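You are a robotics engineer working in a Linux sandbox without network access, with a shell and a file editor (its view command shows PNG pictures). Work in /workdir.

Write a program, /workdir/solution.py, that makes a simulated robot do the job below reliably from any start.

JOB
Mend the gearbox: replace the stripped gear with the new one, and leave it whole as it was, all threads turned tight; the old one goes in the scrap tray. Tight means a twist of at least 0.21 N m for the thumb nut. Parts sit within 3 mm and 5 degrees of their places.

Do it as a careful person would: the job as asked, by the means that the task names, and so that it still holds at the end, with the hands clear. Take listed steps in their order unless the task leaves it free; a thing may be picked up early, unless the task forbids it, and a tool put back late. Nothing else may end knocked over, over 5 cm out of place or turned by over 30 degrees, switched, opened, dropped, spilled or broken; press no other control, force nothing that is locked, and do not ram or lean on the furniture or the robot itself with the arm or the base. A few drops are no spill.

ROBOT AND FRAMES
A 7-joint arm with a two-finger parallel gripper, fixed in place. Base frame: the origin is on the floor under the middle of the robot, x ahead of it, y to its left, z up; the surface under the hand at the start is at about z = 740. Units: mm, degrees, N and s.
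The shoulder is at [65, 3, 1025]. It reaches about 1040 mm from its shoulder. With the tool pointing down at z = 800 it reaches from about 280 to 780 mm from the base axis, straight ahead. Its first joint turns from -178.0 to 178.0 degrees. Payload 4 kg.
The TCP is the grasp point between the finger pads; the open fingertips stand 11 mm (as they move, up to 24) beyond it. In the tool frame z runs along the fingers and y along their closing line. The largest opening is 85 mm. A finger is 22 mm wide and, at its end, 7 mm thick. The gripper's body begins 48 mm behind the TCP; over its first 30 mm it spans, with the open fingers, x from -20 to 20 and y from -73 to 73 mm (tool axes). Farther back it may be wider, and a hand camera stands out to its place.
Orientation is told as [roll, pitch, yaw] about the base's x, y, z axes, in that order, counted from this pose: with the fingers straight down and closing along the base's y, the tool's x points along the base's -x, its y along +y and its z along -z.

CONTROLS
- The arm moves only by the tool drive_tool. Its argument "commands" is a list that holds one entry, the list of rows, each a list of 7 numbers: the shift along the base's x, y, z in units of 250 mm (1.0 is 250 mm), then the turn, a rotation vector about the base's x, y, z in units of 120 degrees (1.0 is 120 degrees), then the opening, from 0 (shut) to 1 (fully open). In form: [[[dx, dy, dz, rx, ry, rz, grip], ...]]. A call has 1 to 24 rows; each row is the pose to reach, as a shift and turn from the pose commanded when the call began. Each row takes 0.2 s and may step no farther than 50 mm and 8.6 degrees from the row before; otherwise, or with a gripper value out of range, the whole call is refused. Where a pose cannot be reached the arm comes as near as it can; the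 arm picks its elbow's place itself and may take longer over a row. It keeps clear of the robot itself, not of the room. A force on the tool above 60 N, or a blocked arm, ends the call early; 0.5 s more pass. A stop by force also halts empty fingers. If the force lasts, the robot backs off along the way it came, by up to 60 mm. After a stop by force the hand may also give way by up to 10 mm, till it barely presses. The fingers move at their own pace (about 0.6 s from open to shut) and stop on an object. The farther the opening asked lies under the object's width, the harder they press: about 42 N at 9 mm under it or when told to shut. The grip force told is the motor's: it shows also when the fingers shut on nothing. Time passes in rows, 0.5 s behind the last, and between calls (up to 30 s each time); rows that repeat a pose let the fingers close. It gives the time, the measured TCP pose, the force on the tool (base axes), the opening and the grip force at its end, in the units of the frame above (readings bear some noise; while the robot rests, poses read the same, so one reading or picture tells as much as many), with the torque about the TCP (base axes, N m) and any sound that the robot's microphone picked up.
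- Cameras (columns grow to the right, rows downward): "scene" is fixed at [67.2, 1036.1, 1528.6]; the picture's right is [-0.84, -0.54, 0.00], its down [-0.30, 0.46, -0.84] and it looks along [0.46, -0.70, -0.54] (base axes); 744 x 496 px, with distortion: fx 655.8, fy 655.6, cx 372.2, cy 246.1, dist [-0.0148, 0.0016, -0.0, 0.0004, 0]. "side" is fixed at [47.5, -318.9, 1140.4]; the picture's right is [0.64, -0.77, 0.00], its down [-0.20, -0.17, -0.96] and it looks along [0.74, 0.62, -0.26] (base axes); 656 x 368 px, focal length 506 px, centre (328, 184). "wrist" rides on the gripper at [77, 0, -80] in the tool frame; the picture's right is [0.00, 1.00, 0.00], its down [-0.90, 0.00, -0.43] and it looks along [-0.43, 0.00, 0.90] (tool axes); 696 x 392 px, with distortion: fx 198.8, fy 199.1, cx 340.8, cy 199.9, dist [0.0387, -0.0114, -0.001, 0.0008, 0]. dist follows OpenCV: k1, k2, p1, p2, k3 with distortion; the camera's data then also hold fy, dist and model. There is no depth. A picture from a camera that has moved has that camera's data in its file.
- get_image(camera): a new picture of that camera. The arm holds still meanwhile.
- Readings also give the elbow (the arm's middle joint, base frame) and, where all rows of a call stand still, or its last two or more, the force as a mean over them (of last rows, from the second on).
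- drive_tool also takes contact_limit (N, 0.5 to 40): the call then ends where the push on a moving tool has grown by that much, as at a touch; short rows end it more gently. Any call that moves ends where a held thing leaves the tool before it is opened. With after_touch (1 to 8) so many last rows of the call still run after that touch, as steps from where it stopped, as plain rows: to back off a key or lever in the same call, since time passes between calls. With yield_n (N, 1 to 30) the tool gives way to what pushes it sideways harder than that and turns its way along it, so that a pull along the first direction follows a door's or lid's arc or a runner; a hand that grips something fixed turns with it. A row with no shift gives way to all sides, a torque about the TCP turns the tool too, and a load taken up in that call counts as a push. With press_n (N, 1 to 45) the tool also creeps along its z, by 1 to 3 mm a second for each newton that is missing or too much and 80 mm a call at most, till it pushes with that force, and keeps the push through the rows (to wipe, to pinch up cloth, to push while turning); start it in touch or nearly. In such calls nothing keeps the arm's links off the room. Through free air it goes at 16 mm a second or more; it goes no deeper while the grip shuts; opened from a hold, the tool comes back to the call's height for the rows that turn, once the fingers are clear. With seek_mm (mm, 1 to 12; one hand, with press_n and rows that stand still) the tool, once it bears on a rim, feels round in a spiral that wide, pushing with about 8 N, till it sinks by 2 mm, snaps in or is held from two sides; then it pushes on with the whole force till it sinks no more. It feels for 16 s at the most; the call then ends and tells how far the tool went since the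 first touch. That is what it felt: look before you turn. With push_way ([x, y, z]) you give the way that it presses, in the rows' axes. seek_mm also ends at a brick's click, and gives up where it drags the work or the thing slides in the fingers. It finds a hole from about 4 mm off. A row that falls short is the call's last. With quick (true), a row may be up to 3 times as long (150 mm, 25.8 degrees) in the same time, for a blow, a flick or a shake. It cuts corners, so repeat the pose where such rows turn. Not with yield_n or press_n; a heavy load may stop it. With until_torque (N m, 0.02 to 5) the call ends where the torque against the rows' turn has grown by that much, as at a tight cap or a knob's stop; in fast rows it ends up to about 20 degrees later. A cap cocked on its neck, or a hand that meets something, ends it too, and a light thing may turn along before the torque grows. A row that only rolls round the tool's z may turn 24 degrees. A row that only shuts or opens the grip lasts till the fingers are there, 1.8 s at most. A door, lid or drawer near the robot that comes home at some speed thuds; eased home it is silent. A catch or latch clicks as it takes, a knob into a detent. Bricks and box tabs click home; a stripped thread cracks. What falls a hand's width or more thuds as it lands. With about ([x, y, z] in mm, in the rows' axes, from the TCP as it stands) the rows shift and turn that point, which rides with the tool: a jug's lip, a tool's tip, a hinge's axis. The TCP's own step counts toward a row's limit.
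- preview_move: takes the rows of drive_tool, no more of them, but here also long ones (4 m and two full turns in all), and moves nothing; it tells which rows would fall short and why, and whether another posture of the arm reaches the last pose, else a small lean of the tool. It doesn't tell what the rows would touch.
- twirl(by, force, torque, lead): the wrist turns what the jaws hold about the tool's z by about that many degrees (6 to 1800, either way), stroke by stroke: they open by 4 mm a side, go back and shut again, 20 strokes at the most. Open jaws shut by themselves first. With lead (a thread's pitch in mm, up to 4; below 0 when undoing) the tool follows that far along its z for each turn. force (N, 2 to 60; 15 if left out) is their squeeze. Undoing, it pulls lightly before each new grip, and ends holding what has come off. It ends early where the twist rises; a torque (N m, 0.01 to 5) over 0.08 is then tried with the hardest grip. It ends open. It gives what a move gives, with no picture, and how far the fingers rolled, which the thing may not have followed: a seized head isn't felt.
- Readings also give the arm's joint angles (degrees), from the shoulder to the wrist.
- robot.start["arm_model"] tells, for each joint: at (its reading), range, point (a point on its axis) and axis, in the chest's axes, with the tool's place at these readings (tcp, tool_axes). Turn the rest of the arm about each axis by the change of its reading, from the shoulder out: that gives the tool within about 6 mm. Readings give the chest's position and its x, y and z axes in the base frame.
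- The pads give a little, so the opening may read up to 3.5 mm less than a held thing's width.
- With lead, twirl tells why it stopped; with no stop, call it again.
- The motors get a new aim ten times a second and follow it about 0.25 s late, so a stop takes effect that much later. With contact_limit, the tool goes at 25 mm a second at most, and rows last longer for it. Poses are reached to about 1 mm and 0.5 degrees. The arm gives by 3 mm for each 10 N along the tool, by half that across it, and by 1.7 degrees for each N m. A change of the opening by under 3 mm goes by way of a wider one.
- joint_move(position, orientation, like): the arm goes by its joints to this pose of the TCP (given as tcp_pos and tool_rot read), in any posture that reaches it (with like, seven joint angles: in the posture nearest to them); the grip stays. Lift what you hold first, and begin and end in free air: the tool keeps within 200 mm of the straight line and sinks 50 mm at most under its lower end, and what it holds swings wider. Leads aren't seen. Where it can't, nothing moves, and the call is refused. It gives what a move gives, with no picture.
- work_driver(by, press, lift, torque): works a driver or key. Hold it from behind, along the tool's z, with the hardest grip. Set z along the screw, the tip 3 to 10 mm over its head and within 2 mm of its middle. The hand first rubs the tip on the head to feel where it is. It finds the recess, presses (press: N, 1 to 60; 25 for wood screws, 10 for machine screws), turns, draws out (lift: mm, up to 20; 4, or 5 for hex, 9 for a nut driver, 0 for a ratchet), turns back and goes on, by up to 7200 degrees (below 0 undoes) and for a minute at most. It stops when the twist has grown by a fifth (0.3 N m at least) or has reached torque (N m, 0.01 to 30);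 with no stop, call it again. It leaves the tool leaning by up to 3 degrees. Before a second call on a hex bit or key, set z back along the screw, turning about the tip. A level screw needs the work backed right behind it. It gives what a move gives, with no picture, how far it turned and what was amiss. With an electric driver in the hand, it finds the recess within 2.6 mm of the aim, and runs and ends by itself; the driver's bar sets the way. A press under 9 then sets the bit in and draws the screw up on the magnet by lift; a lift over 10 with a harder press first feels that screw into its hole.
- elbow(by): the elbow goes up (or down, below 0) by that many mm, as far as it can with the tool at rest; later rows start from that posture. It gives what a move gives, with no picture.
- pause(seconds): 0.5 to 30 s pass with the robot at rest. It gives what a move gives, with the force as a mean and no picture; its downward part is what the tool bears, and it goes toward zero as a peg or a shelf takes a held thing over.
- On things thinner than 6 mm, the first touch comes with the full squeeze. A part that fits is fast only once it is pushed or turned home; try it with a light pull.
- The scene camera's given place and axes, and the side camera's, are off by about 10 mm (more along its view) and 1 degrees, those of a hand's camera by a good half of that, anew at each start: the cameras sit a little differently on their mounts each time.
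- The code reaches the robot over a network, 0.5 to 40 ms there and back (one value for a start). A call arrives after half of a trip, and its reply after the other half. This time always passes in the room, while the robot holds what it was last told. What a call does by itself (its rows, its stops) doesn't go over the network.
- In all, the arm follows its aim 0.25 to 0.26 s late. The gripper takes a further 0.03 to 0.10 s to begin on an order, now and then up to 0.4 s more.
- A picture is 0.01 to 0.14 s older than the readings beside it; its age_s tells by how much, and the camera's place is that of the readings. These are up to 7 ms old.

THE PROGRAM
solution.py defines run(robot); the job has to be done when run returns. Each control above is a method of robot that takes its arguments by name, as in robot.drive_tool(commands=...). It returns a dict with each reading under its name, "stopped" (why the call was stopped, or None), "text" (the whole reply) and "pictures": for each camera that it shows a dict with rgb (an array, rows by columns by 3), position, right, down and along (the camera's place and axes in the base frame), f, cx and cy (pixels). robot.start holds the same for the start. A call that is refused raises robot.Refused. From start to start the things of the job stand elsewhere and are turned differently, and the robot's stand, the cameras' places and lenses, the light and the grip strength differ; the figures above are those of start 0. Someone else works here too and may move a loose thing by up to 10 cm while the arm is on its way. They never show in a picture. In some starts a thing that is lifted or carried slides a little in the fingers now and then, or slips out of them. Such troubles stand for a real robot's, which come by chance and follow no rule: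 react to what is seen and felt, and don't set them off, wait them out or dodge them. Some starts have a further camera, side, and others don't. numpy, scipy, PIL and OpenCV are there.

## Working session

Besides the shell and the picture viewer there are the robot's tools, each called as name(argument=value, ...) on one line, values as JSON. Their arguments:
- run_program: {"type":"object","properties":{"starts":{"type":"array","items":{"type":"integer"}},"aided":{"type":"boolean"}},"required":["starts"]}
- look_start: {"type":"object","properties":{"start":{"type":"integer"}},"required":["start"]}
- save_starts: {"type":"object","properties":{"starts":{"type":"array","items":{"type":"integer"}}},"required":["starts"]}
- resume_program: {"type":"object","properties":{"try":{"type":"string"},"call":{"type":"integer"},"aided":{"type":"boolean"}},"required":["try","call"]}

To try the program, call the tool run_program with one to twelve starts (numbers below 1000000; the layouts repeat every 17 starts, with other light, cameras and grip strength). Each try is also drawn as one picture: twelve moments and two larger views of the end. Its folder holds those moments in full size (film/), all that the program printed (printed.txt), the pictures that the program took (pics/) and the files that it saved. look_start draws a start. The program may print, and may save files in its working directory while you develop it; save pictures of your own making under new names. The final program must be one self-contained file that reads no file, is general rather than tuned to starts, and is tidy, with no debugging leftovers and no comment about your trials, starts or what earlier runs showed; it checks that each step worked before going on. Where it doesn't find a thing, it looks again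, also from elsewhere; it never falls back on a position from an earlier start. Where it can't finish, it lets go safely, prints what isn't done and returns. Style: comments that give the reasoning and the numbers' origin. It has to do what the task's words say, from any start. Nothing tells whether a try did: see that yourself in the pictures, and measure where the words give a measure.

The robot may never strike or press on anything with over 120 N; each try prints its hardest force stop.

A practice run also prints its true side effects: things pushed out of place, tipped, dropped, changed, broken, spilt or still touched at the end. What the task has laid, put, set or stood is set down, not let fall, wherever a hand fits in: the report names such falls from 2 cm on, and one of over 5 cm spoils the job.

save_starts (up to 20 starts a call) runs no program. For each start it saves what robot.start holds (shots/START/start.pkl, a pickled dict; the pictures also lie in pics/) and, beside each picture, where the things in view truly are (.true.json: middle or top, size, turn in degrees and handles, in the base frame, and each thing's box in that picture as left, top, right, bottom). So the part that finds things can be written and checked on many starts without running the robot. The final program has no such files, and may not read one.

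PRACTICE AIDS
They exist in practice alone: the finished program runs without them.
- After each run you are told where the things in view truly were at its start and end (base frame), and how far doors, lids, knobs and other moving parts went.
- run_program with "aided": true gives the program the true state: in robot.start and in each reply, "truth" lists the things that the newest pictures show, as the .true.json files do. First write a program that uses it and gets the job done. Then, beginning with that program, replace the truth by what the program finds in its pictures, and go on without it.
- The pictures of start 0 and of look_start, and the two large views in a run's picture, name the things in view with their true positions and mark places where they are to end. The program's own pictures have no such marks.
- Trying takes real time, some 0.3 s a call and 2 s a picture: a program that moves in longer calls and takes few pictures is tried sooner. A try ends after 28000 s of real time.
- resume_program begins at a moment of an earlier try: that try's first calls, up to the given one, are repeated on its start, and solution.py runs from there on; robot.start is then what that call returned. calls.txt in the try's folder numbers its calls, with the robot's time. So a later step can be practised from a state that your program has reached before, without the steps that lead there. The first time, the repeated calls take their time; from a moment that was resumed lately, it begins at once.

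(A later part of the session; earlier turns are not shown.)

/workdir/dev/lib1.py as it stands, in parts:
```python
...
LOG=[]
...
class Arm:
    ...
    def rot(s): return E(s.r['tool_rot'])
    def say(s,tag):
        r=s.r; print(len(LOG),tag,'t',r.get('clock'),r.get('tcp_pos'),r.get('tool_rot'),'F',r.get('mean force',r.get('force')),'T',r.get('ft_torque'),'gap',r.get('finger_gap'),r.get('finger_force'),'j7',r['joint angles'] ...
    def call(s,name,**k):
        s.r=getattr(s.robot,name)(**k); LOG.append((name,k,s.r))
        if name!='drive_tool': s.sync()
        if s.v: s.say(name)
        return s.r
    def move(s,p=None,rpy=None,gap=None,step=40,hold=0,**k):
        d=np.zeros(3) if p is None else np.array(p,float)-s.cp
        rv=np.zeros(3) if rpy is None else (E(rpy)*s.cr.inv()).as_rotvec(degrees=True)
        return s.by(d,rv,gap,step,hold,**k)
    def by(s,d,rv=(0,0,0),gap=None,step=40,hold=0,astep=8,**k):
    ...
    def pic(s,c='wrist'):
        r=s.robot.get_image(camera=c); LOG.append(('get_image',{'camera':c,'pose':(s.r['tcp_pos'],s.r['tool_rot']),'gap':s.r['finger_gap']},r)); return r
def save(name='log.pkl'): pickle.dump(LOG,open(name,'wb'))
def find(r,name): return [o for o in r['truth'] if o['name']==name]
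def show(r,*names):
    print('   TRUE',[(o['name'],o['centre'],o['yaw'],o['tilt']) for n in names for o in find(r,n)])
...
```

```bash
cd /workdir; sed 's/, /,/g' runs/005*/printed.txt | cut -c1-220
```

```text
0.02 [[-0.0,-0.0,-0.0],[0.1,-0.0,0.1],[-0.0,-0.0,-0.0],[-0.0,-0.0,-0.0],[-0.0,-0.0,-0.0],[-0.0,-0.0,-0.0]]
0.3 [[0.4,-0.8,0.8],[-0.4,-0.4,-0.0],[-0.5,0.8,-0.0],[0.2,0.1,-0.1],[0.1,0.1,-0.5],[0.1,0.1,-0.1]]
2 [[0.4,0.3,-0.7],[-0.0,0.3,0.2],[0.3,0.4,0.2],[0.2,0.3,0.5],[-0.7,-1.0,-0.1],[-0.0,-0.0,-0.2]]
21 got t 304.4 [640.6,-301.9,775.2] [-0.2,0.0,-99.8] F [0.01,0.22,-0.01] T [-0.03,0.01,0.03] gap 44.4 34.3 j7 87.0 [] 
   TRUE [('new gear',[639.0,-299.0,843.0],-100.0,0)]
26 new gear 0 0 0 short -0.2 t 310.9 [639.8,-74.0,793.0] [0.2,0.0,-89.8] F [0.6,0.3,7.2] T [-0.01,0.12,0.01] gap 44.4 35.1 j7 68.4 [] 
29 new gear 1 0 0 short -0.1 t 316.3 [640.2,-74.0,793.1] [0.1,0.1,-89.7] F [-0.8,-0.6,0.3] T [-0.01,0.01,0.02] gap 44.4 34.7 j7 69.1 [] STOP
32 new gear 2 0 0 short 33.6 t 319.6 [642.7,-73.1,826.8] [-0.2,-0.3,-90.3] F [-2.0,-0.4,0.8] T [-0.05,0.02,-0.02] gap 44.4 34.6 j7 70.1 [] STOP
35 new gear 3.5 0 0 short 34.3 t 322.6 [643.2,-74.9,827.5] [0.0,0.2,-90.2] F [-1.0,0.5,-1.2] T [0.03,0.04,-0.03] gap 44.4 34.9 j7 70.8 [] STOP
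38 new gear 0 -2 0 short -0.3 t 327.0 [640.3,-74.3,792.9] [0.0,0.2,-89.7] F [-3.4,2.5,7.6] T [0.05,0.1,-0.01] gap 44.4 34.7 j7 70.0 [] 
41 new gear 0 0 2.5 short 18.8 t 331.2 [640.1,-74.2,812.0] [0.1,0.2,-87.6] F [0.4,0.0,-3.9] T [-0.05,-0.01,-0.03] gap 44.4 34.5 j7 72.2 [] STOP
44 new gear 0 0 5 short 21.7 t 335.1 [640.0,-73.9,814.9] [-0.1,-0.3,-84.7] F [0.2,-0.7,0.2] T [0.01,0.03,-0.01] gap 44.4 34.9 j7 74.9 [] STOP
47 new gear 0 0 10 short 22.0 t 338.9 [640.0,-74.1,815.2] [-0.1,0.2,-79.9] F [-0.8,-0.9,0.7] T [-0.04,0.0,-0.04] gap 44.4 35.0 j7 80.0 [] STOP
50 new gear 0 0 20 short 22.7 t 342.7 [640.1,-74.1,815.9] [-0.2,0.3,-70.4] F [-2.0,1.1,0.6] T [-0.02,0.07,-0.01] gap 44.4 34.7 j7 89.1 [] STOP
53 new gear 0 0 30 short 23.0 t 346.6 [639.8,-74.1,816.2] [0.2,-0.2,-60.0] F [0.2,-0.3,0.8] T [-0.01,0.01,0.03] gap 44.4 35.0 j7 98.1 [] STOP
56 new gear 0 0 -5 short 21.6 t 351.3 [639.9,-73.9,814.8] [-0.1,-0.1,-94.7] F [-0.5,-0.9,0.1] T [0.0,0.04,0.03] gap 44.4 35.0 j7 67.8 [] STOP
59 new gear 0 0 0.01 short -0.3 t 355.8 [639.8,-74.0,792.9] [0.0,-0.1,-90.1] F [0.8,0.2,4.6] T [0.06,0.05,0.02] gap 44.4 34.5 j7 71.4 [] 
   TRUE [('new gear',[640.0,-74.0,776.0],-90.0,0)]
65 got t 361.9 [546.4,-119.0,774.2] [-0.1,0.0,-90.1] F [0.04,0.09,-0.12] T [0.04,-0.02,-0.01] gap 52.2 34.7 j7 70.2 [] 
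69 large gear 0 0 0 short -0.1 t 367.4 [640.1,-116.6,804.6] [0.0,-0.1,-90.0] F [-1.8,-2.3,7.4] T [0.03,0.08,0.03] gap 52.2 34.7 j7 76.8 [] 
72 large gear 1.5 0 0 short -0.1 t 371.5 [640.3,-116.9,804.6] [0.0,0.0,-90.1] F [-4.4,-0.6,6.4] T [-0.04,0.09,0.03] gap 52.2 35.1 j7 76.4 [] 
75 large gear 0 0 5 short 9.4 t 375.6 [639.6,-116.7,814.1] [0.5,0.0,-85.3] F [1.6,-1.5,0.2] T [-0.05,-0.04,0.0] gap 52.2 35.1 j7 81.0 [] STOP
78 large gear 0 0 10 short 9.8 t 379.4 [640.2,-116.4,814.5] [-0.5,-0.3,-80.1] F [-1.4,-1.4,0.1] T [-0.03,0.04,-0.03] gap 52.2 34.5 j7 86.1 [] STOP
81 large gear 0 0 0.01 short -0.2 t 383.5 [639.8,-116.5,804.5] [0.4,0.1,-89.8] F [-3.9,-3.4,7.7] T [-0.03,0.09,0.05] gap 52.2 34.9 j7 77.3 [] 
   TRUE [('large gear',[640.0,-115.0,788.0],-90.0,1)]
87 got t 389.0 [547.5,-48.0,775.9] [0.1,0.2,-89.8] F [0.04,0.11,0.32] T [0.01,-0.03,0.05] gap 29.1 35.0 j7 63.1 [] 
91 small gear 0 0 0 short 11.5 t 394.1 [640.8,-73.7,817.9] [0.2,0.0,-89.9] F [-1.3,1.2,0.5] T [-0.02,0.02,0.02] gap 29.1 34.8 j7 73.6 [] STOP
94 small gear 0 0 4 short 6.2 t 398.0 [639.9,-72.8,812.6] [0.1,0.0,-86.4] F [2.5,1.0,-7.7] T [0.09,-0.05,-0.12] gap 29.1 34.9 j7 76.7 [] STOP
97 small gear 0 0 7.5 short 8.9 t 401.8 [639.3,-72.8,815.3] [-0.2,0.2,-82.6] F [-2.4,2.2,1.0] T [0.03,0.02,-0.05] gap 29.1 35.0 j7 80.6 [] STOP
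100 small gear 0 0 0.01 short 11.0 t 405.6 [639.2,-73.9,817.4] [0.2,0.0,-89.6] F [-0.9,3.0,2.1] T [0.09,0.03,0.0] gap 29.1 34.4 j7 74.5 [] STOP
   TRUE [('small gear',[639.0,-74.0,799.0],-90.0,6)]
   TRUE [('new gear',[639.0,-74.0,776.0],-90.0,0),('large gear',[640.0,-115.0,788.0],-90.0,0),('small gear',[639.0,-73.0,795.0],-89.0,9)]
107 got t 411.7 [552.7,-326.0,778.0] [-0.1,-0.1,-90.1] F [0.11,-0.16,0.06] T [-0.03,0.01,-0.03] gap 36.0 34.4 j7 99.2 [] 
111 gearbox cover 0 0 0 short 11.2 t 417.5 [640.1,-81.8,824.2] [0.1,0.4,-90.3] F [0.5,-1.1,0.2] T [0.07,0.0,0.01] gap 36.0 34.7 j7 75.6 [] STOP
114 gearbox cover 1 0 0 short 11.0 t 420.8 [640.0,-81.8,824.0] [-0.2,-0.3,-89.6] F [-1.5,-0.9,0.0] T [0.01,0.02,0.03] gap 36.0 35.4 j7 75.9 [] STOP
117 gearbox cover 2 0 0 short 11.8 t 424.2 [641.5,-81.6,824.8] [0.2,-0.2,-90.5] F [-0.6,-1.2,-0.5] T [-0.02,-0.02,-0.08] gap 36.0 34.4 j7 75.4 [] STOP
120 gearbox cover 3 0 0 short 11.6 t 427.4 [642.5,-81.9,824.6] [-0.5,0.0,-90.5] F [-3.2,0.6,-0.1] T [-0.03,0.03,-0.29] gap 36.0 35.2 j7 75.9 [] STOP
123 gearbox cover 0 2 0 short 11.5 t 430.7 [640.9,-81.6,824.5] [0.1,0.0,-89.6] F [-2.4,-1.9,0.5] T [0.0,0.1,-0.21] gap 36.0 35.2 j7 76.5 [] STOP
126 gearbox cover 0 0 1 short -0.9 t 434.8 [639.8,-81.1,812.1] [-0.1,-0.5,-88.9] F [-3.9,-1.6,1.3] T [0.04,0.03,-0.11] gap 36.0 34.3 j7 76.5 [] STOP
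129 gearbox cover 0 0 0.01 short 11.2 t 438.3 [641.0,-82.1,824.2] [0.3,0.8,-90.0] F [-0.3,0.0,0.2] T [0.05,0.0,-0.02] gap 36.0 34.9 j7 77.0 [] STOP
   TRUE [('gearbox cover',[641.0,-91.0,814.0],-90.0,6)]
   TRUE [('gearbox cover',[641.0,-91.0,813.0],-90.0,7)]
136 got t 443.8 [548.6,17.5,776.8] [0.0,-0.2,-90.0] F [-0.11,-0.02,-0.02] T [-0.01,-0.02,0.01] gap 27.6 34.8 j7 58.8 [] 
140 thumb nut 0 0 0 short 11.0 t 448.0 [640.8,-3.6,846.8] [-0.1,-0.3,-90.0] F [-0.8,-0.3,0.9] T [0.08,0.01,0.0] gap 27.6 34.9 j7 69.7 [] STOP
143 thumb nut 1 0 0 short 9.9 t 450.7 [640.2,-3.1,845.7] [0.2,0.2,-90.0] F [-0.5,0.4,0.2] T [-0.01,-0.01,0.02] gap 27.6 34.5 j7 69.8 [] STOP
146 thumb nut 2 0 0 short 5.2 t 453.7 [641.7,-3.9,841.0] [0.2,0.2,-90.0] F [-0.2,0.7,0.9] T [0.01,0.02,0.0] gap 27.6 34.1 j7 69.9 [] STOP
149 thumb nut 3 0 0 short 5.1 t 456.6 [643.8,-3.6,840.9] [0.0,-0.3,-89.5] F [-0.1,-0.9,0.1] T [0.04,0.05,-0.02] gap 27.6 35.6 j7 70.3 [] STOP
152 thumb nut 0 0 0.01 short 5.2 t 459.5 [639.0,-4.0,841.0] [-0.5,0.0,-90.1] F [-0.1,0.2,1.2] T [0.03,0.04,-0.01] gap 27.6 34.8 j7 70.1 [] STOP
   TRUE [('thumb nut',[546.0,66.0,758.0],112.0,0),('thumb nut',[639.0,-6.0,823.0],-158.0,1)]
154 drive_tool t 463.2 [639.3,-5.1,833.1] [-0.1,0.3,149.8] F [0.0,-0.6,3.9] T [0.01,0.03,0.07] gap 27.6 34.0 j7 -32.4 [] 
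   TRUE [('thumb nut',[546.0,66.0,758.0],112.0,0),('thumb nut',[638.0,-4.0,815.0],82.0,0)]
160 drive_tool t 473.8 [638.0,-4.2,830.0] [-0.4,-0.2,149.7] F [-3.8,0.5,-0.5] T [0.02,0.13,0.02] gap 27.7 15.2 j7 -1.2 [] 
   TRUE [('thumb nut',[546.0,66.0,758.0],112.0,0),('thumb nut',[638.0,-4.0,814.0],-143.0,0)]
167 drive_tool t 486.1 [639.5,-5.0,829.5] [-0.2,-0.1,149.9] F [1.1,-1.6,0.0] T [0.11,-0.03,-0.02] gap 27.5 14.7 j7 1.5 [] 
173 drive_tool t 497.2 [639.6,-5.3,827.9] [-0.1,0.0,149.7] F [-2.7,-2.9,-0.8] T [0.04,0.04,0.06] gap 27.5 15.1 j7 1.0 [] 
179 drive_tool t 509.2 [639.8,-5.0,827.7] [-0.1,-0.1,149.9] F [-2.7,-1.4,-0.3] T [0.11,-0.02,0.0] gap 27.5 14.6 j7 -1.0 [] 
   TRUE [('thumb nut',[546.0,66.0,758.0],112.0,0),('thumb nut',[638.0,-4.0,812.0],-98.0,0)]
186 drive_tool t 520.6 [639.8,-4.9,826.7] [0.0,-0.1,149.6] F [-3.0,-2.5,-0.5] T [0.15,-0.04,0.02] gap 27.5 14.6 j7 1.3 [] 
192 drive_tool t 531.5 [640.0,-5.0,825.9] [-0.3,-0.1,149.8] F [-2.9,-1.8,0.0] T [0.13,-0.02,-0.02] gap 27.6 15.1 j7 1.3 [] 
198 drive_tool t 542.8 [639.1,-4.6,825.3] [0.0,-0.1,149.5] F [-5.7,-1.1,-0.3] T [-0.06,0.0,0.05] gap 27.6 14.5 j7 0.8 [] 
   TRUE [('thumb nut',[546.0,66.0,758.0],112.0,0),('thumb nut',[638.0,-4.0,809.0],-53.0,0)]
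205 drive_tool t 555.2 [639.6,-4.7,824.6] [-0.1,-0.1,149.8] F [-2.8,-1.7,0.0] T [0.17,-0.05,0.0] gap 27.7 15.2 j7 2.1 [] 
211 drive_tool t 568.5 [638.5,-3.8,824.7] [-0.1,-0.2,149.9] F [-6.9,0.3,1.0] T [0.1,0.12,0.03] gap 27.7 14.7 j7 -0.9 [] 
217 drive_tool t 578.7 [639.4,-6.2,824.5] [-0.1,-0.2,-69.1] F [0.3,0.0,-0.3] T [-0.13,0.05,-0.11] gap 27.9 15.1 j7 97.4 ['stopped in row 6: the torque grew by the amount asked; the commanded pose is now the measured one'
   TRUE [('thumb nut',[546.0,66.0,758.0],112.0,0),('thumb nut',[639.0,-4.0,808.0],132.0,0)]
219 drive_tool t 579.6 [639.4,-6.3,824.4] [-0.1,0.0,-68.5] F [-0.08,0.1,0.18] T [0.0,0.03,0.01] gap 40.1 0.2 j7 97.9 [] 
220 drive_tool t 580.6 [640.1,-5.1,827.1] [0.2,0.2,-59.7] F [-0.9,0.4,-0.6] T [0.01,0.0,-0.02] gap 40.1 0.1 j7 105.6 [] 
221 drive_tool t 581.5 [639.4,-5.3,827.2] [0.0,0.2,-59.7] F [-1.78,-0.44,0.39] T [-0.04,0.0,0.02] gap 29.3 34.4 j7 105.6 [] 
222 drive_tool t 582.8 [639.8,-6.3,827.3] [-0.1,0.1,-65.8] F [-2.87,-2.59,0.93] T [0.01,0.01,-0.05] gap 28.4 34.7 j7 100.4 [] 
223 drive_tool t 584.1 [639.5,-6.3,827.3] [-0.1,-0.1,-71.4] F [-2.85,-3.35,1.17] T [-0.04,0.05,0.1] gap 28.2 34.5 j7 95.4 [] 
224 drive_tool t 585.4 [639.4,-6.4,827.2] [-0.3,0.1,-77.3] F [-3.8,-3.52,1.24] T [0.11,-0.14,0.1] gap 27.6 34.8 j7 90.6 [] 
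225 drive_tool t 586.8 [638.8,-6.4,826.9] [-0.1,-0.1,-83.1] F [-3.0,-2.85,1.52] T [-0.15,-0.05,0.22] gap 27.6 34.6 j7 85.5 [] 
226 drive_tool t 588.1 [638.6,-6.3,826.9] [-0.2,0.0,-88.8] F [-2.89,-2.75,1.21] T [-0.05,-0.18,0.43] gap 27.9 34.9 j7 80.6 [] 
227 drive_tool t 589.4 [638.4,-6.2,826.9] [-0.3,0.1,-94.7] F [-3.26,-3.41,1.21] T [-0.13,-0.05,0.56] gap 27.9 35.5 j7 75.7 [] 
228 drive_tool t 590.7 [638.6,-4.8,826.9] [-0.2,-0.2,-100.7] F [-3.94,-2.44,1.22] T [-0.08,-0.03,0.45] gap 28.6 34.7 j7 70.3 [] 
229 drive_tool t 592.0 [638.7,-3.6,826.8] [-0.2,0.2,-107.0] F [-2.98,-0.51,0.59] T [0.04,0.12,0.27] gap 29.6 34.8 j7 65.1 [] 
230 drive_tool t 593.0 [639.6,-3.7,826.7] [0.0,0.2,-107.6] F [-1.11,-0.17,0.38] T [-0.01,0.02,-0.01] gap 44.4 0.1 j7 64.5 [] 
231 drive_tool t 594.1 [640.0,-3.8,860.7] [0.2,0.2,-89.8] F [-0.4,0.7,-0.4] T [0.01,-0.03,0.0] gap 44.4 0.1 j7 80.2 [] 
   TRUE [('thumb nut',[547.0,66.0,758.0],112.0,0),('thumb nut',[639.0,-4.0,808.0],109.0,0)]
```

```bash
cd /workdir; cat > dev/e5.py <<'E'
def RP(yaw,lean=0,side=0):
    return (Rot.from_euler('y',-lean,degrees=True)*Rot.from_euler('x',side,degrees=True)*Rot.from_euler('z',yaw,degrees=True)).as_euler('xyz',degrees=True)
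def run(robot):
    a=Arm(robot); a.v=False; t0=time.time()
    c=np.array(find(robot.start,'gearbox cover')[0]['centre'])[:2]
    def rel(tag):
        r=a.pic(); g=find(r,'new gear')
        if g: print(tag,len(LOG),'rel',np.round(a.rot.inv().apply(np.array(g[0]['centre'])-a.pos),1),round((g[0]['yaw']-a.r['tool_rot'][2])%360),g[0]['tilt'],'gap',a.r['finger_gap'],'z',g[0]['centre'][2],a.r['clock'],(a.r['stopped'] or '')[:45])
        return r
    try:
        a.call('joint_move',position=[620,0,1040],orientation=[0,0,180],like=[0,35,0,60,0,85,0]); a.say('survey'); r=a.pic(); show(r,'gearbox base','new gear','scrap tray') if 0 else None
        c=np.array(find(r,'gearbox cover')[0]['centre'])[:2]
        for d,z,o in (((-20,-200),920,(180,)),((-20,0),920,(180,)),((0,0),860,(135,)),((0,0),860,(90,)),((0,0),860,(180,)),((0,0),860,(180,25)),((0,0),860,(-135,10,-18)),((0,0),860,(-90,15,15)),((0,0),860,(-90,)),((0,0),900,(-90,))):
            a.move((*(c+d),z),RP(*o)); r=a.pic()
            if 'out of reach' in a.r['text']: a.say(str(o))
        a.move((*c,920),RP(180)); r=a.pic()
        g=np.array((find(r,'new gear') or find(robot.start,'new gear'))[0]['centre'])[:2]
        lean=0
        while np.hypot(g[0]-60-310*np.sin(np.radians(lean)),g[1])>712: lean+=2
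        if g[0]>c[0]+70: lean=max(lean,12)
        a.move((g[0]-70,g[1],880),RP(180,lean)); a.move((g[0]-77*np.cos(np.radians(lean))+80*np.sin(np.radians(lean)),g[1],840)); r=a.pic(); a.say(f'lean {lean}')
        for k in range(4):
            G=find(r,'new gear')
            if not G or G[0]['tilt']>5: break
            g=np.array(G[0]['centre'])[:2]
            o=RP(180,lean) if k==0 else RP(-90)
            a.move((*g,850),o,gap=57); a.move((*g,790)); a.move((g[0]-17*np.sin(np.radians(lean*(k==0))),g[1],775+(k==0)*lean*0.12),contact_limit=8,step=4); a.by((0,0,0),gap=0); rel('grip')
            p=c+(-100,60*(k%2))
            for i,q in enumerate(((*g,850),(*p,850),(*p,782))):
                a.move(q,RP(-90) if i else None,step=25)
                if a.r['stopped']: break
                rel('  carry')
            if not a.r['stopped']: a.by((0,0,-12),step=1.5,contact_limit=3)
            else: a.say('lost')
            a.by((0,0,0),gap=57); a.move((*a.cp[:2],850)); r=rel('  down')
        print(time.time()-t0)
    finally: save()
E
cat dev/lib1.py dev/e5.py > solution.py
```

```text
(no output)
```

run_program(starts=[1,3,5,7,8,10,14,15], aided=true)

```text
start 1: the program ran to its end; ended at 84 s after 87 calls; force stops 0; side effects: none; picture: runs/006_start1/film.png
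truly, at the start (base frame, mm): new gear middle [792.0, -259.0, 758.0], turned 34.0 degrees; small gear middle [690.0, 26.0, 788.0], turned -90.0 degrees; large gear middle [690.0, -15.0, 788.0], turned -90.0 degrees; gearbox cover middle [690.0, 10.0, 803.0], turned -90.0 degrees; thumb nut middle [690.0, 96.0, 808.0], turned -90.0 degrees; thumb nut middle [690.0, -76.0, 808.0], turned -90.0 degrees; stripped gear middle [690.0, 26.0, 776.0], turned -90.0 degrees; scrap tray top [745.0, 225.0, 755.0], turned -90.0 degrees; gearbox base middle [690.0, 10.0, 784.0], turned -90.0 degrees; gearbox kit board middle [670.0, 10.0, 751.0], turned -90.0 degrees
truly, at the end (base frame, mm): new gear middle [590.0, 70.0, 758.0], turned 125.0 degrees; small gear middle [690.0, 26.0, 788.0], turned -90.0 degrees; large gear middle [690.0, -15.0, 788.0], turned -90.0 degrees; gearbox cover middle [690.0, 10.0, 803.0], turned -90.0 degrees; thumb nut middle [690.0, 96.0, 808.0], turned -90.0 degrees; thumb nut middle [690.0, -76.0, 808.0], turned -90.0 degrees; stripped gear middle [690.0, 26.0, 776.0], turned -90.0 degrees; scrap tray top [745.0, 225.0, 755.0], turned -90.0 degrees; gearbox kit board middle [670.0, 10.0, 751.0], turned -90.0 degrees; gearbox base middle [690.0, 10.0, 784.0], turned -90.0 degrees; scrap tray middle [745.0, 225.0, 765.0], turned -90.0 degrees; drive gearbox leaflet middle [937.0, 17.0, 873.0], turned -90.0 degrees
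1 survey t 8.1 [619.5, -0.1, 1040.5] [-0.1, 0.0, 179.8] F [-0.6, 1.0, 0.0] T [0.02, 0.02, -0.02] gap 84.9 0.0 j7 0.2 [] 
27 lean 14 t 31.4 [737.3, -258.7, 840.2] [0.1, 14.0, 179.9] F [0.7, -0.6, 0.9] T [-0.04, 0.01, -0.01] gap 84.9 0.0 j7 22.5 [] 
grip 32 rel [ -0.3   0.1 -18.3] 214 0 gap 44.7 z 758.0 37.7 
  carry 34 rel [ -0.    0.1 -18.7] 214 0 gap 44.7 z 832.0 39.0 
  carry 36 rel [ -0.6   0.2 -17.7] 215 14 gap 44.7 z 834.0 42.3 
  carry 38 rel [  0.5   0.1 -18.5] 215 14 gap 44.7 z 764.0 43.5 
  down 42 rel [  0.6   1.1 -91.9] 215 0 gap 57.4 z 758.0 46.5 
grip 47 rel [  0.4   0.2 -17. ] 215 0 gap 45.1 z 758.0 51.4 
  carry 49 rel [ -0.4  -0.1 -17.1] 215 0 gap 45.1 z 833.0 52.7 
  carry 51 rel [  0.2  -0.3 -16.9] 215 0 gap 45.1 z 833.0 53.9 
  carry 53 rel [  0.5  -0.5 -16.9] 215 0 gap 45.1 z 765.0 55.2 
  down 57 rel [  0.8   0.2 -92.3] 215 0 gap 57.1 z 758.0 59.2 
grip 62 rel [ -0.3  -0.1 -16.3] 215 0 gap 44.8 z 758.0 63.7 
  carry 64 rel [ -0.3   0.2 -16.4] 215 0 gap 44.8 z 834.0 65.1 
  carry 66 rel [ -0.8   0.6 -16.8] 215 1 gap 44.8 z 833.0 66.2 
  carry 68 rel [ -0.6   0.3 -16.7] 215 0 gap 44.8 z 765.0 67.4 
  down 72 rel [ -1.2   1.1 -92. ] 215 0 gap 57.2 z 758.0 71.3 
grip 77 rel [ -0.2  -0.2 -16.8] 215 0 gap 44.7 z 758.0 75.9 
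  carry 79 rel [ -0.8   0.1 -17.1] 215 0 gap 44.7 z 833.0 77.3 
  carry 81 rel [  0.1  -0.2 -16.9] 215 0 gap 44.7 z 832.0 78.4 
  carry 83 rel [  0.2  -0.  -16.7] 215 0 gap 44.7 z 765.0 79.6 
  down 87 rel [  0.8  -0.2 -91.6] 215 0 gap 57.2 z 758.0 84.2 
161.17193031311035

start 3: the program ran to its end; ended at 80 s after 87 calls; force stops 0; side effects: none; picture: runs/006_start3/film.png
truly, at the start (base frame, mm): new gear middle [742.0, -61.0, 758.0], turned -139.0 degrees; small gear middle [640.0, -74.0, 788.0], turned -90.0 degrees; large gear middle [640.0, -116.0, 788.0], turned -90.0 degrees; gearbox cover middle [640.0, -90.0, 803.0], turned -90.0 degrees; thumb nut middle [640.0, -4.0, 808.0], turned -90.0 degrees; thumb nut middle [640.0, -176.0, 808.0], turned -90.0 degrees; stripped gear middle [640.0, -74.0, 776.0], turned -90.0 degrees; scrap tray top [695.0, 125.0, 755.0], turned -90.0 degrees; gearbox base middle [640.0, -90.0, 784.0], turned -90.0 degrees; gearbox kit board middle [620.0, -90.0, 751.0], turned -90.0 degrees
truly, at the end (base frame, mm): new gear middle [541.0, -29.0, 758.0], turned -49.0 degrees; small gear middle [640.0, -74.0, 788.0], turned -90.0 degrees; large gear middle [640.0, -116.0, 788.0], turned -90.0 degrees; gearbox cover middle [640.0, -90.0, 803.0], turned -90.0 degrees; thumb nut middle [640.0, -4.0, 808.0], turned -90.0 degrees; thumb nut middle [640.0, -176.0, 808.0], turned -90.0 degrees; stripped gear middle [640.0, -74.0, 776.0], turned -90.0 degrees; scrap tray top [695.0, 125.0, 755.0], turned -90.0 degrees; gearbox kit board middle [620.0, -90.0, 751.0], turned -90.0 degrees; gearbox base middle [640.0, -90.0, 784.0], turned -90.0 degrees; scrap tray middle [695.0, 125.0, 765.0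], turned -90.0 degrees; drive gearbox leaflet middle [890.0, -75.0, 873.0], turned -90.0 degrees
1 survey t 7.6 [619.9, 0.2, 1040.1] [-0.2, 0.2, -179.9] F [-0.8, 0.5, 1.3] T [-0.05, 0.04, 0.03] gap 85.2 0.1 j7 0.1 [] 
27 lean 12 t 30.2 [684.3, -61.3, 841.5] [0.0, 11.8, 179.8] F [-1.0, 0.2, -0.3] T [0.02, 0.0, 0.0] gap 85.2 0.1 j7 4.4 [] 
grip 32 rel [ -0.1   0.4 -18.7] 41 0 gap 44.1 z 758.0 34.9 
  carry 34 rel [ -0.3   0.2 -19. ] 41 0 gap 44.1 z 831.0 36.0 
  carry 36 rel [ -0.7   0.2 -19. ] 42 12 gap 44.1 z 830.0 39.0 
  carry 38 rel [  0.1   0.3 -18.9] 42 12 gap 44.1 z 764.0 40.2 
  down 42 rel [ -0.4   0.5 -92.5] 41 0 gap 56.7 z 758.0 43.2 
grip 47 rel [  1.   -0.2 -16.1] 41 0 gap 44.4 z 758.0 47.6 
  carry 49 rel [  0.8   0.3 -16.3] 41 0 gap 44.4 z 834.0 49.0 
  carry 51 rel [  0.9   0.1 -15.8] 41 0 gap 44.4 z 835.0 50.1 
  carry 53 rel [  0.9  -0.3 -16.3] 41 0 gap 44.4 z 767.0 51.3 
  down 57 rel [  1.2  -0.1 -93.2] 41 0 gap 56.9 z 758.0 55.3 
grip 62 rel [ -0.8  -0.5 -16.3] 41 0 gap 44.5 z 758.0 59.8 
  carry 64 rel [ -1.5   0.1 -16.5] 41 0 gap 44.5 z 834.0 61.3 
  carry 66 rel [ -0.9   0.6 -16.1] 41 0 gap 44.5 z 832.0 62.4 
  carry 68 rel [ -1.6   0.4 -16.7] 41 0 gap 44.5 z 764.0 63.6 
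  down 72 rel [ -1.2   0.4 -93.2] 41 0 gap 57.0 z 758.0 67.4 
grip 77 rel [ -0.4   0.5 -16.1] 41 0 gap 44.6 z 758.0 72.0 
  carry 79 rel [ -0.4   0.1 -16.1] 41 0 gap 44.6 z 834.0 73.3 
  carry 81 rel [ -0.3  -0.4 -16. ] 41 0 gap 44.6 z 833.0 74.5 
  carry 83 rel [ -0.1   0.3 -16.2] 41 0 gap 44.6 z 766.0 75.6 
  down 87 rel [  0.2   3.  -94.5] 41 0 gap 56.7 z 758.0 79.8 
175.9650731086731

start 5: the program ran to its end; ended at 80 s after 87 calls; force stops 0; side effects: none; picture: runs/006_start5/film.png
truly, at the start (base frame, mm): new gear middle [737.0, -7.0, 758.0], turned 96.0 degrees; gear spacer middle [640.0, -66.0, 776.0], turned -90.0 degrees; small gear middle [640.0, -24.0, 788.0], turned -90.0 degrees; large gear middle [640.0, -66.0, 788.0], turned -90.0 degrees; gearbox cover middle [640.0, -40.0, 803.0], turned -90.0 degrees; thumb nut middle [640.0, 46.0, 808.0], turned -90.0 degrees; thumb nut middle [640.0, -126.0, 808.0], turned -90.0 degrees; stripped gear middle [640.0, -24.0, 776.0], turned -90.0 degrees; scrap tray top [695.0, 175.0, 755.0], turned -90.0 degrees; scrap tray middle [695.0, 175.0, 765.0], turned -90.0 degrees
truly, at the end (base frame, mm): new gear middle [540.0, 19.0, 758.0], turned -174.0 degrees; gear spacer middle [640.0, -66.0, 776.0], turned -90.0 degrees; small gear middle [640.0, -24.0, 788.0], turned -90.0 degrees; large gear middle [640.0, -66.0, 788.0], turned -90.0 degrees; gearbox cover middle [640.0, -40.0, 803.0], turned -90.0 degrees; thumb nut middle [640.0, 46.0, 808.0], turned -90.0 degrees; thumb nut middle [640.0, -126.0, 808.0], turned -90.0 degrees; stripped gear middle [640.0, -24.0, 776.0], turned -90.0 degrees; scrap tray top [695.0, 175.0, 755.0], turned -90.0 degrees; gearbox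 kit board middle [620.0, -40.0, 751.0], turned -90.0 degrees; gearbox base middle [640.0, -40.0, 784.0], turned -90.0 degrees; scrap tray middle [695.0, 175.0, 765.0], turned -90.0 degrees; drive gearbox leaflet middle [885.0, -40.0, 873.0], turned -90.0 degrees
1 survey t 7.5 [620.2, -0.2, 1040.0] [-0.1, 0.0, 179.9] F [0.1, 0.5, 0.1] T [0.01, 0.04, -0.02] gap 85.2 0.2 j7 1.3 [] 
27 lean 12 t 30.1 [679.3, -7.2, 840.4] [0.0, 11.8, -179.8] F [0.1, 0.8, -0.6] T [0.0, 0.02, -0.01] gap 85.2 0.0 j7 -0.7 [] 
grip 32 rel [ -0.2   0.  -18.6] 276 0 gap 44.8 z 758.0 34.8 
  carry 34 rel [ -0.   -0.2 -18.5] 276 0 gap 44.8 z 831.0 36.0 
  carry 36 rel [ -0.6   0.1 -19.1] 276 12 gap 44.8 z 831.0 39.0 
  carry 38 rel [ -0.1   0.4 -19.2] 276 12 gap 44.8 z 762.0 40.1 
  down 42 rel [ -0.2   0.3 -92.2] 277 0 gap 57.1 z 758.0 43.3 
grip 47 rel [  0.3  -0.1 -16.7] 277 0 gap 44.9 z 758.0 47.8 
  carry 49 rel [  0.2  -0.4 -16.6] 277 0 gap 44.9 z 834.0 49.1 
  carry 51 rel [  0.2   0.  -17. ] 277 0 gap 44.9 z 834.0 50.3 
  carry 53 rel [  0.5   0.5 -17. ] 277 0 gap 44.9 z 765.0 51.5 
  down 57 rel [  1.4  -0.4 -92.7] 277 0 gap 57.3 z 758.0 55.5 
grip 62 rel [ -0.2  -0.2 -16.7] 277 0 gap 44.8 z 758.0 60.0 
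  carry 64 rel [ -0.2  -0.3 -17.5] 277 0 gap 44.8 z 833.0 61.4 
  carry 66 rel [  0.2   0.2 -16.9] 277 0 gap 44.8 z 833.0 62.6 
  carry 68 rel [ -0.1  -0.3 -17.5] 277 0 gap 44.8 z 764.0 63.7 
  down 72 rel [ -0.7  -0.2 -91.7] 277 0 gap 57.3 z 758.0 67.6 
grip 77 rel [  0.6  -0.  -17.1] 277 0 gap 44.8 z 758.0 72.2 
  carry 79 rel [  1.1   0.4 -17.8] 277 0 gap 44.8 z 833.0 73.5 
  carry 81 rel [  0.8   0.3 -17.3] 277 0 gap 44.8 z 833.0 74.7 
  carry 83 rel [  0.7  -0.7 -17.7] 276 0 gap 44.8 z 765.0 75.9 
  down 87 rel [  1.    0.2 -92. ] 276 0 gap 57.0 z 758.0 79.8 
156.77348947525024

start 7: the program ran to its end; ended at 81 s after 87 calls; force stops 0; side effects: none; picture: runs/006_start7/film.png
truly, at the start (base frame, mm): new gear middle [707.0, -220.0, 758.0], turned -9.0 degrees; small gear middle [690.0, -24.0, 788.0], turned -90.0 degrees; large gear middle [690.0, -66.0, 788.0], turned -90.0 degrees; gearbox cover middle [690.0, -40.0, 803.0], turned -90.0 degrees; thumb nut middle [690.0, 46.0, 808.0], turned -90.0 degrees; thumb nut middle [690.0, -126.0, 808.0], turned -90.0 degrees; stripped gear middle [690.0, -24.0, 776.0], turned -90.0 degrees; scrap tray top [745.0, 175.0, 755.0], turned -90.0 degrees
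truly, at the end (base frame, mm): new gear middle [589.0, 20.0, 758.0], turned 81.0 degrees; small gear middle [690.0, -24.0, 788.0], turned -90.0 degrees; large gear middle [690.0, -66.0, 788.0], turned -90.0 degrees; gearbox cover middle [690.0, -40.0, 803.0], turned -90.0 degrees; thumb nut middle [690.0, 46.0, 808.0], turned -90.0 degrees; thumb nut middle [690.0, -126.0, 808.0], turned -90.0 degrees; stripped gear middle [690.0, -24.0, 776.0], turned -90.0 degrees; scrap tray top [745.0, 175.0, 755.0], turned -90.0 degrees; gearbox kit board middle [670.0, -40.0, 751.0], turned -90.0 degrees; gearbox base middle [690.0, -40.0, 784.0], turned -90.0 degrees; scrap tray middle [745.0, 175.0, 765.0], turned -90.0 degrees; drive gearbox leaflet middle [945.0, 8.0, 873.0], turned -89.0 degrees
1 survey t 7.2 [620.0, 0.3, 1039.4] [0.2, -0.2, 179.8] F [-0.4, -1.5, 0.3] T [0.02, 0.0, 0.0] gap 85.3 0.0 j7 0.0 [] 
27 lean 0 t 30.6 [630.6, -221.7, 838.2] [-0.2, 0.0, -180.0] F [-0.8, -1.3, 0.1] T [-0.02, -0.02, 0.01] gap 85.3 0.0 j7 19.2 [] 
grip 32 rel [ -0.1   0.  -17.3] 171 0 gap 45.2 z 758.0 35.6 
  carry 34 rel [  0.6  -0.  -18.2] 171 0 gap 45.2 z 833.0 36.9 
  carry 36 rel [  0.2  -0.4 -17.6] 171 0 gap 45.2 z 833.0 40.1 
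  carry 38 rel [  0.1   0.6 -17.2] 171 0 gap 45.2 z 764.0 41.3 
  down 42 rel [  0.9   0.3 -92.3] 171 0 gap 56.6 z 758.0 45.2 
grip 47 rel [  1.4  -0.1 -17.9] 171 0 gap 45.1 z 758.0 49.8 
  carry 49 rel [  1.5   0.5 -17.6] 171 0 gap 45.1 z 833.0 51.0 
  carry 51 rel [  1.1   0.5 -18.1] 171 0 gap 45.1 z 832.0 52.2 
  carry 53 rel [  1.4  -0.3 -17.9] 171 0 gap 45.1 z 762.0 53.4 
  down 57 rel [  1.7  -0.6 -92.9] 171 0 gap 56.9 z 758.0 57.1 
grip 62 rel [ -0.4   0.6 -17.7] 171 0 gap 45.1 z 758.0 61.6 
  carry 64 rel [ -0.4   0.2 -18. ] 171 0 gap 45.1 z 832.0 63.0 
  carry 66 rel [  0.1  -0.3 -17.8] 171 0 gap 45.1 z 832.0 64.1 
  carry 68 rel [ -0.2  -0.2 -18.3] 171 0 gap 45.1 z 764.0 65.3 
  down 72 rel [ -0.2  -0.3 -91.4] 171 0 gap 57.0 z 758.0 69.2 
grip 77 rel [  0.3  -0.2 -16.4] 171 0 gap 45.3 z 758.0 73.7 
  carry 79 rel [ -0.1   0.  -16.1] 171 0 gap 45.3 z 834.0 75.1 
  carry 81 rel [  0.3  -0.1 -16.5] 171 0 gap 45.3 z 832.0 76.3 
  carry 83 rel [ -0.2  -0.3 -16.6] 171 0 gap 45.3 z 765.0 77.4 
  down 87 rel [  0.8   1.9 -90.9] 171 0 gap 57.3 z 758.0 81.4 
150.28095817565918

start 8: the program ran to its end; ended at 82 s after 87 calls; force stops 0; side effects: none; picture: runs/006_start8/film.png
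truly, at the start (base frame, mm): new gear middle [801.0, -12.0, 758.0], turned -5.0 degrees; small gear middle [690.0, -24.0, 788.0], turned -90.0 degrees; large gear middle [690.0, -65.0, 788.0], turned -90.0 degrees; gearbox cover middle [690.0, -40.0, 803.0], turned -90.0 degrees; thumb nut middle [690.0, 46.0, 808.0], turned -90.0 degrees; thumb nut middle [690.0, -126.0, 808.0], turned -90.0 degrees; stripped gear middle [690.0, -24.0, 776.0], turned -90.0 degrees; scrap tray top [745.0, 175.0, 755.0], turned -90.0 degrees
truly, at the end (base frame, mm): new gear middle [590.0, 20.0, 758.0], turned 88.0 degrees; small gear middle [690.0, -24.0, 788.0], turned -90.0 degrees; large gear middle [690.0, -65.0, 788.0], turned -90.0 degrees; gearbox cover middle [690.0, -40.0, 803.0], turned -90.0 degrees; thumb nut middle [690.0, 46.0, 808.0], turned -90.0 degrees; thumb nut middle [690.0, -126.0, 808.0], turned -90.0 degrees; stripped gear middle [690.0, -24.0, 776.0], turned -90.0 degrees; scrap tray top [745.0, 175.0, 755.0], turned -90.0 degrees; gearbox kit board middle [670.0, -40.0, 751.0], turned -90.0 degrees; gearbox base middle [690.0, -40.0, 784.0], turned -90.0 degrees; scrap tray middle [745.0, 175.0, 765.0], turned -90.0 degrees; drive gearbox leaflet middle [935.0, -40.0, 873.0], turned -90.0 degrees
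1 survey t 7.5 [620.1, 0.3, 1039.3] [0.0, -0.2, 179.9] F [0.1, -0.1, 0.4] T [0.0, 0.01, 0.02] gap 85.2 0.0 j7 0.1 [] 
27 lean 12 t 30.9 [742.4, -12.3, 839.9] [0.1, 12.0, -180.0] F [-0.1, -0.8, 0.9] T [0.02, -0.08, -0.02] gap 85.2 0.1 j7 -1.2 [] 
grip 32 rel [  0.2   0.3 -18.9] 175 0 gap 44.8 z 758.0 35.7 
  carry 34 rel [ -0.1  -0.  -19.3] 175 0 gap 44.8 z 830.0 36.9 
  carry 36 rel [ -0.4  -0.2 -19.3] 175 12 gap 44.8 z 831.0 39.9 
  carry 38 rel [ -0.2  -0.4 -19.2] 175 12 gap 44.8 z 762.0 41.1 
  down 42 rel [ -0.8  -0.8 -92.3] 177 0 gap 57.2 z 758.0 44.3 
grip 47 rel [ -0.2  -0.6 -18. ] 177 0 gap 44.9 z 758.0 49.0 
  carry 49 rel [ -0.7  -0.2 -18.1] 177 0 gap 44.9 z 832.0 50.4 
  carry 51 rel [ -0.5   0.4 -17.9] 177 0 gap 44.9 z 832.0 51.6 
  carry 53 rel [ -0.7  -0.1 -17.9] 178 0 gap 44.9 z 764.0 52.8 
  down 57 rel [ -0.7   0.4 -92.4] 178 0 gap 57.4 z 758.0 56.6 
grip 62 rel [ -0.4  -0.  -17.1] 178 0 gap 44.9 z 758.0 61.2 
  carry 64 rel [ -0.2   0.6 -17.3] 178 0 gap 44.9 z 833.0 62.6 
  carry 66 rel [  0.1   0.3 -17.1] 178 0 gap 44.9 z 833.0 63.8 
  carry 68 rel [ -0.3   0.2 -16.7] 178 0 gap 44.9 z 765.0 65.0 
  down 72 rel [  0.7   0.1 -92.3] 178 0 gap 57.3 z 758.0 69.2 
grip 77 rel [ -0.3  -0.3 -17.2] 178 0 gap 44.8 z 758.0 74.1 
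  carry 79 rel [ -0.4  -0.3 -17.3] 178 0 gap 44.8 z 832.0 75.5 
  carry 81 rel [ -0.2   0.3 -17. ] 178 0 gap 44.8 z 833.0 76.7 
  carry 83 rel [ -0.3  -0.2 -17.7] 178 0 gap 44.8 z 764.0 77.8 
  down 87 rel [ -0.6   0.6 -92.3] 178 0 gap 56.7 z 758.0 81.9 
170.54941368103027

start 10: the program ran to its end; ended at 72 s after 79 calls; force stops 0; side effects: none; picture: runs/006_start10/film.png
truly, at the start (base frame, mm): new gear middle [723.0, -141.0, 758.0], turned -87.0 degrees; small gear middle [640.0, 26.0, 788.0], turned -90.0 degrees; large gear middle [640.0, -16.0, 788.0], turned -90.0 degrees; gearbox cover middle [640.0, 10.0, 803.0], turned -90.0 degrees; thumb nut middle [640.0, 96.0, 808.0], turned -90.0 degrees; thumb nut middle [640.0, -76.0, 808.0], turned -90.0 degrees; stripped gear middle [640.0, 26.0, 776.0], turned -90.0 degrees; scrap tray top [695.0, 225.0, 755.0], turned -90.0 degrees; gearbox base middle [640.0, 10.0, 784.0], turned -90.0 degrees; gearbox kit board middle [620.0, 10.0, 751.0], turned -90.0 degrees
truly, at the end (base frame, mm): new gear middle [543.0, 13.0, 758.0], turned 7.0 degrees; small gear middle [640.0, 26.0, 788.0], turned -90.0 degrees; large gear middle [640.0, -16.0, 788.0], turned -90.0 degrees; gearbox cover middle [640.0, 10.0, 803.0], turned -90.0 degrees; thumb nut middle [640.0, 96.0, 808.0], turned -90.0 degrees; thumb nut middle [640.0, -76.0, 808.0], turned -90.0 degrees; stripped gear middle [640.0, 26.0, 776.0], turned -90.0 degrees; scrap tray top [695.0, 225.0, 755.0], turned -90.0 degrees; gearbox kit board middle [620.0, 10.0, 751.0], turned -90.0 degrees; gearbox base middle [640.0, 10.0, 784.0], turned -90.0 degrees; scrap tray middle [695.0, 225.0, 765.0], turned -90.0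 degrees; drive gearbox leaflet middle [896.0, -4.0, 873.0], turned -90.0 degrees
1 survey t 7.5 [620.0, 0.1, 1039.9] [0.0, -0.2, -179.9] F [0.3, 0.4, 0.6] T [0.0, 0.01, 0.01] gap 85.3 0.0 j7 1.0 [] 
27 lean 12 t 29.9 [664.0, -141.6, 838.6] [-0.2, 11.9, 179.8] F [0.3, -1.1, -0.4] T [0.02, -0.01, 0.03] gap 85.3 0.1 j7 13.8 [] 
grip 32 rel [ -0.1   0.3 -19.1] 93 0 gap 44.9 z 758.0 34.5 
  carry 34 rel [  0.   -0.2 -19. ] 93 0 gap 44.9 z 831.0 35.6 
  carry 36 rel [ -0.2  -0.2 -19.3] 93 12 gap 44.9 z 833.0 38.6 
  carry 38 rel [  0.3   0.1 -19.6] 93 12 gap 44.9 z 764.0 39.7 
  down 42 rel [  0.    2.7 -93.3] 93 0 gap 57.1 z 758.0 42.8 
grip 47 rel [  0.1  -0.2 -16.6] 93 0 gap 44.7 z 758.0 47.1 
  carry 49 rel [  0.3   1.3 -90.1] 104 0 gap 44.5 z 760.0 48.5 
50 lost t 49.6 [541.3, 50.6, 849.0] [0.2, 0.2, -89.5] F [-0.2, 1.6, -0.3] T [-0.22, -0.05, -0.04] gap 0.0 27.9 j7 66.9 ['stopped in row 3: the held thing left the tool; the commanded pose is now the measured one'] STOP
  down 53 rel [ 38.1   0.1 -92.6] 104 0 gap 57.3 z 758.0 51.9 
grip 58 rel [ -0.8  -0.3 -16.5] 104 0 gap 44.9 z 758.0 56.3 
  carry 60 rel [ -0.9  -0.1 -16.6] 104 0 gap 44.9 z 834.0 57.6 
  carry 62 rel [ -1.4  -0.6 -16.5] 103 1 gap 44.9 z 834.0 58.3 
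  carry 64 rel [ -1.4  -0.1 -16.7] 104 1 gap 44.9 z 765.0 59.4 
  down 68 rel [ -1.8   0.9 -91.5] 103 0 gap 56.8 z 758.0 63.1 
grip 73 rel [ -1.1   0.5 -17.5] 103 0 gap 44.9 z 758.0 67.5 
  carry 75 rel [ -1.5   3.4 -93.4] 97 0 gap 33.6 z 758.0 68.7 
76 lost t 69.7 [540.2, 35.1, 849.7] [-0.1, 0.2, -89.7] F [-0.4, 0.0, -0.1] T [-0.06, -0.02, 0.0] gap 0.0 27.7 j7 68.6 ['stopped in row 3: the held thing left the tool; the commanded pose is now the measured one'] STOP
  down 79 rel [ 21.2   2.7 -91.6] 97 0 gap 57.5 z 758.0 71.5 
133.1790690422058

start 14: the program ran to its end; ended at 87 s after 87 calls; force stops 0; side effects: none; picture: runs/006_start14/film.png
truly, at the start (base frame, mm): new gear middle [708.0, -62.0, 758.0], turned 11.0 degrees; small gear middle [740.0, 126.0, 788.0], turned -90.0 degrees; large gear middle [740.0, 84.0, 788.0], turned -90.0 degrees; gearbox cover middle [740.0, 110.0, 803.0], turned -90.0 degrees; thumb nut middle [740.0, 196.0, 808.0], turned -90.0 degrees; thumb nut middle [740.0, 24.0, 808.0], turned -90.0 degrees; stripped gear middle [740.0, 126.0, 776.0], turned -90.0 degrees; scrap tray top [795.0, 325.0, 755.0], turned -90.0 degrees
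truly, at the end (base frame, mm): new gear middle [640.0, 170.0, 758.0], turned 101.0 degrees; small gear middle [740.0, 126.0, 788.0], turned -90.0 degrees; large gear middle [740.0, 84.0, 788.0], turned -90.0 degrees; gearbox cover middle [740.0, 110.0, 803.0], turned -90.0 degrees; thumb nut middle [740.0, 196.0, 808.0], turned -90.0 degrees; thumb nut middle [740.0, 24.0, 808.0], turned -90.0 degrees; stripped gear middle [740.0, 126.0, 776.0], turned -90.0 degrees; scrap tray top [795.0, 325.0, 755.0], turned -90.0 degrees; gearbox kit board middle [720.0, 110.0, 751.0], turned -90.0 degrees; gearbox base middle [740.0, 110.0, 784.0], turned -90.0 degrees; scrap tray middle [795.0, 325.0, 765.0], turned -90.0 degrees; drive gearbox leaflet middle [985.0, 110.0, 873.0], turned -90.0 degrees
1 survey t 9.0 [620.5, 0.6, 1039.4] [0.0, -0.2, 179.9] F [0.9, -0.6, 0.4] T [0.0, 0.05, -0.01] gap 84.9 0.1 j7 0.5 [] 
27 lean 0 t 34.4 [632.1, -61.7, 840.1] [-0.1, 0.1, 179.8] F [-0.1, 0.9, 0.3] T [0.0, -0.03, 0.03] gap 84.9 0.0 j7 5.9 [] 
grip 32 rel [ -0.8  -0.4 -17.2] 191 0 gap 45.1 z 758.0 39.3 
  carry 34 rel [ -1.   -0.3 -17.4] 191 0 gap 45.1 z 830.0 40.6 
  carry 36 rel [ -0.4  -0.2 -17.2] 191 0 gap 45.1 z 833.0 43.7 
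  carry 38 rel [ -0.6   0.1 -17.7] 191 0 gap 45.1 z 762.0 45.6 
  down 42 rel [ -0.3   0.8 -89. ] 191 0 gap 58.0 z 758.0 49.5 
grip 47 rel [  0.2  -0.3 -16.9] 191 0 gap 45.0 z 758.0 55.1 
  carry 49 rel [ -0.1  -0.3 -17. ] 191 0 gap 45.0 z 833.0 56.5 
  carry 51 rel [  0.   -0.2 -17.6] 191 0 gap 45.0 z 832.0 57.6 
  carry 53 rel [  0.   -0.  -17.3] 191 0 gap 45.0 z 765.0 58.7 
  down 57 rel [ -1.4   0.2 -95.7] 191 0 gap 58.0 z 758.0 62.8 
grip 62 rel [  0.2  -0.3 -16.3] 191 0 gap 45.0 z 758.0 67.6 
  carry 64 rel [  0.4   0.2 -15.8] 191 0 gap 45.0 z 834.0 68.9 
  carry 66 rel [  0.4  -0.1 -16.3] 191 0 gap 45.0 z 833.0 70.0 
  carry 68 rel [  0.1  -0.3 -16.4] 191 0 gap 45.0 z 764.0 71.2 
  down 72 rel [  0.8  -0.2 -92.9] 191 0 gap 57.0 z 758.0 74.9 
grip 77 rel [ -1.1  -0.6 -17.2] 191 0 gap 45.3 z 758.0 79.4 
  carry 79 rel [ -0.5   0.5 -17.3] 191 0 gap 45.3 z 831.0 80.7 
  carry 81 rel [ -1.   -0.1 -16.8] 191 0 gap 45.3 z 830.0 82.0 
  carry 83 rel [ -0.5   0.3 -17.2] 191 0 gap 45.3 z 766.0 83.1 
  down 87 rel [  0.2   1.1 -92.3] 191 0 gap 56.7 z 758.0 87.2 
170.36522507667542

start 15: the program ran to its end; ended at 87 s after 87 calls; force stops 0; side effects: none; picture: runs/006_start15/film.png
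truly, at the start (base frame, mm): new gear middle [555.0, -327.0, 758.0], turned 104.0 degrees; small gear middle [640.0, -174.0, 788.0], turned -90.0 degrees; large gear middle [640.0, -216.0, 788.0], turned -90.0 degrees; gearbox cover middle [640.0, -190.0, 803.0], turned -90.0 degrees; thumb nut middle [640.0, -104.0, 808.0], turned -90.0 degrees; thumb nut middle [640.0, -276.0, 808.0], turned -90.0 degrees; stripped gear middle [640.0, -174.0, 776.0], turned -90.0 degrees; scrap tray top [695.0, 25.0, 755.0], turned -90.0 degrees; scrap tray middle [695.0, 25.0, 765.0], turned -90.0 degrees
truly, at the end (base frame, mm): new gear middle [541.0, -130.0, 758.0], turned -167.0 degrees; small gear middle [640.0, -174.0, 788.0], turned -90.0 degrees; large gear middle [640.0, -216.0, 788.0], turned -90.0 degrees; gearbox cover middle [640.0, -190.0, 803.0], turned -90.0 degrees; thumb nut middle [640.0, -104.0, 808.0], turned -90.0 degrees; thumb nut middle [640.0, -276.0, 808.0], turned -90.0 degrees; stripped gear middle [640.0, -174.0, 776.0], turned -90.0 degrees; scrap tray top [695.0, 25.0, 755.0], turned -90.0 degrees; gearbox kit board middle [620.0, -190.0, 751.0], turned -90.0 degrees; gearbox base middle [640.0, -190.0, 784.0], turned -90.0 degrees; scrap tray middle [695.0, 25.0, 765.0], turned -90.0 degrees; drive gearbox leaflet middle [894.0, -203.0, 873.0], turned -88.0 degrees
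1 survey t 7.8 [619.8, -0.3, 1040.5] [-0.2, 0.3, 180.0] F [-0.5, 0.1, 0.3] T [0.05, -0.01, -0.02] gap 85.3 0.1 j7 0.6 [] 
27 lean 0 t 33.8 [478.6, -326.9, 838.7] [-0.1, 0.1, -180.0] F [0.0, 0.0, 0.4] T [-0.02, -0.03, -0.01] gap 85.3 0.0 j7 35.6 [] 
grip 32 rel [ -0.5   0.1 -17.3] 284 0 gap 44.8 z 758.0 38.7 
  carry 34 rel [ -0.5  -0.1 -17.3] 284 0 gap 44.8 z 834.0 40.1 
  carry 36 rel [ -0.5   0.3 -17.3] 284 0 gap 44.8 z 833.0 43.2 
  carry 38 rel [ -0.    0.1 -17.5] 284 0 gap 44.8 z 764.0 44.4 
  down 42 rel [  0.2   0.9 -90.5] 284 0 gap 57.8 z 758.0 48.8 
grip 47 rel [ -0.7   0.5 -17.9] 284 0 gap 44.6 z 758.0 54.1 
  carry 49 rel [ -1.3   0.2 -18.5] 283 0 gap 44.6 z 831.0 55.4 
  carry 51 rel [ -1.1  -0.2 -18.2] 283 0 gap 44.6 z 833.0 56.6 
  carry 53 rel [ -0.4   0.3 -17.5] 283 0 gap 44.6 z 763.0 57.8 
  down 57 rel [ -4.1  -0.7 -92.8] 283 0 gap 56.9 z 758.0 61.9 
grip 62 rel [  0.8   0.4 -16.9] 283 0 gap 44.8 z 758.0 66.4 
  carry 64 rel [  0.    0.5 -17.1] 283 0 gap 44.8 z 834.0 67.9 
  carry 66 rel [  0.3  -0.4 -16.6] 283 0 gap 44.8 z 832.0 69.1 
  carry 68 rel [  1.   -0.4 -16.9] 283 0 gap 44.8 z 764.0 70.2 
  down 72 rel [ -1.2   0.4 -92. ] 283 0 gap 57.4 z 758.0 74.2 
grip 77 rel [  0.8   0.5 -17. ] 283 0 gap 44.9 z 758.0 78.9 
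  carry 79 rel [  1.    0.1 -17.4] 283 0 gap 44.9 z 833.0 80.3 
  carry 81 rel [  0.5   0.2 -17. ] 283 0 gap 44.9 z 833.0 81.6 
  carry 83 rel [  0.5   0.  -16.8] 283 0 gap 44.9 z 765.0 82.8 
  down 87 rel [  1.4   0.  -92.2] 283 0 gap 57.7 z 758.0 87.4 
173.7702076435089
```

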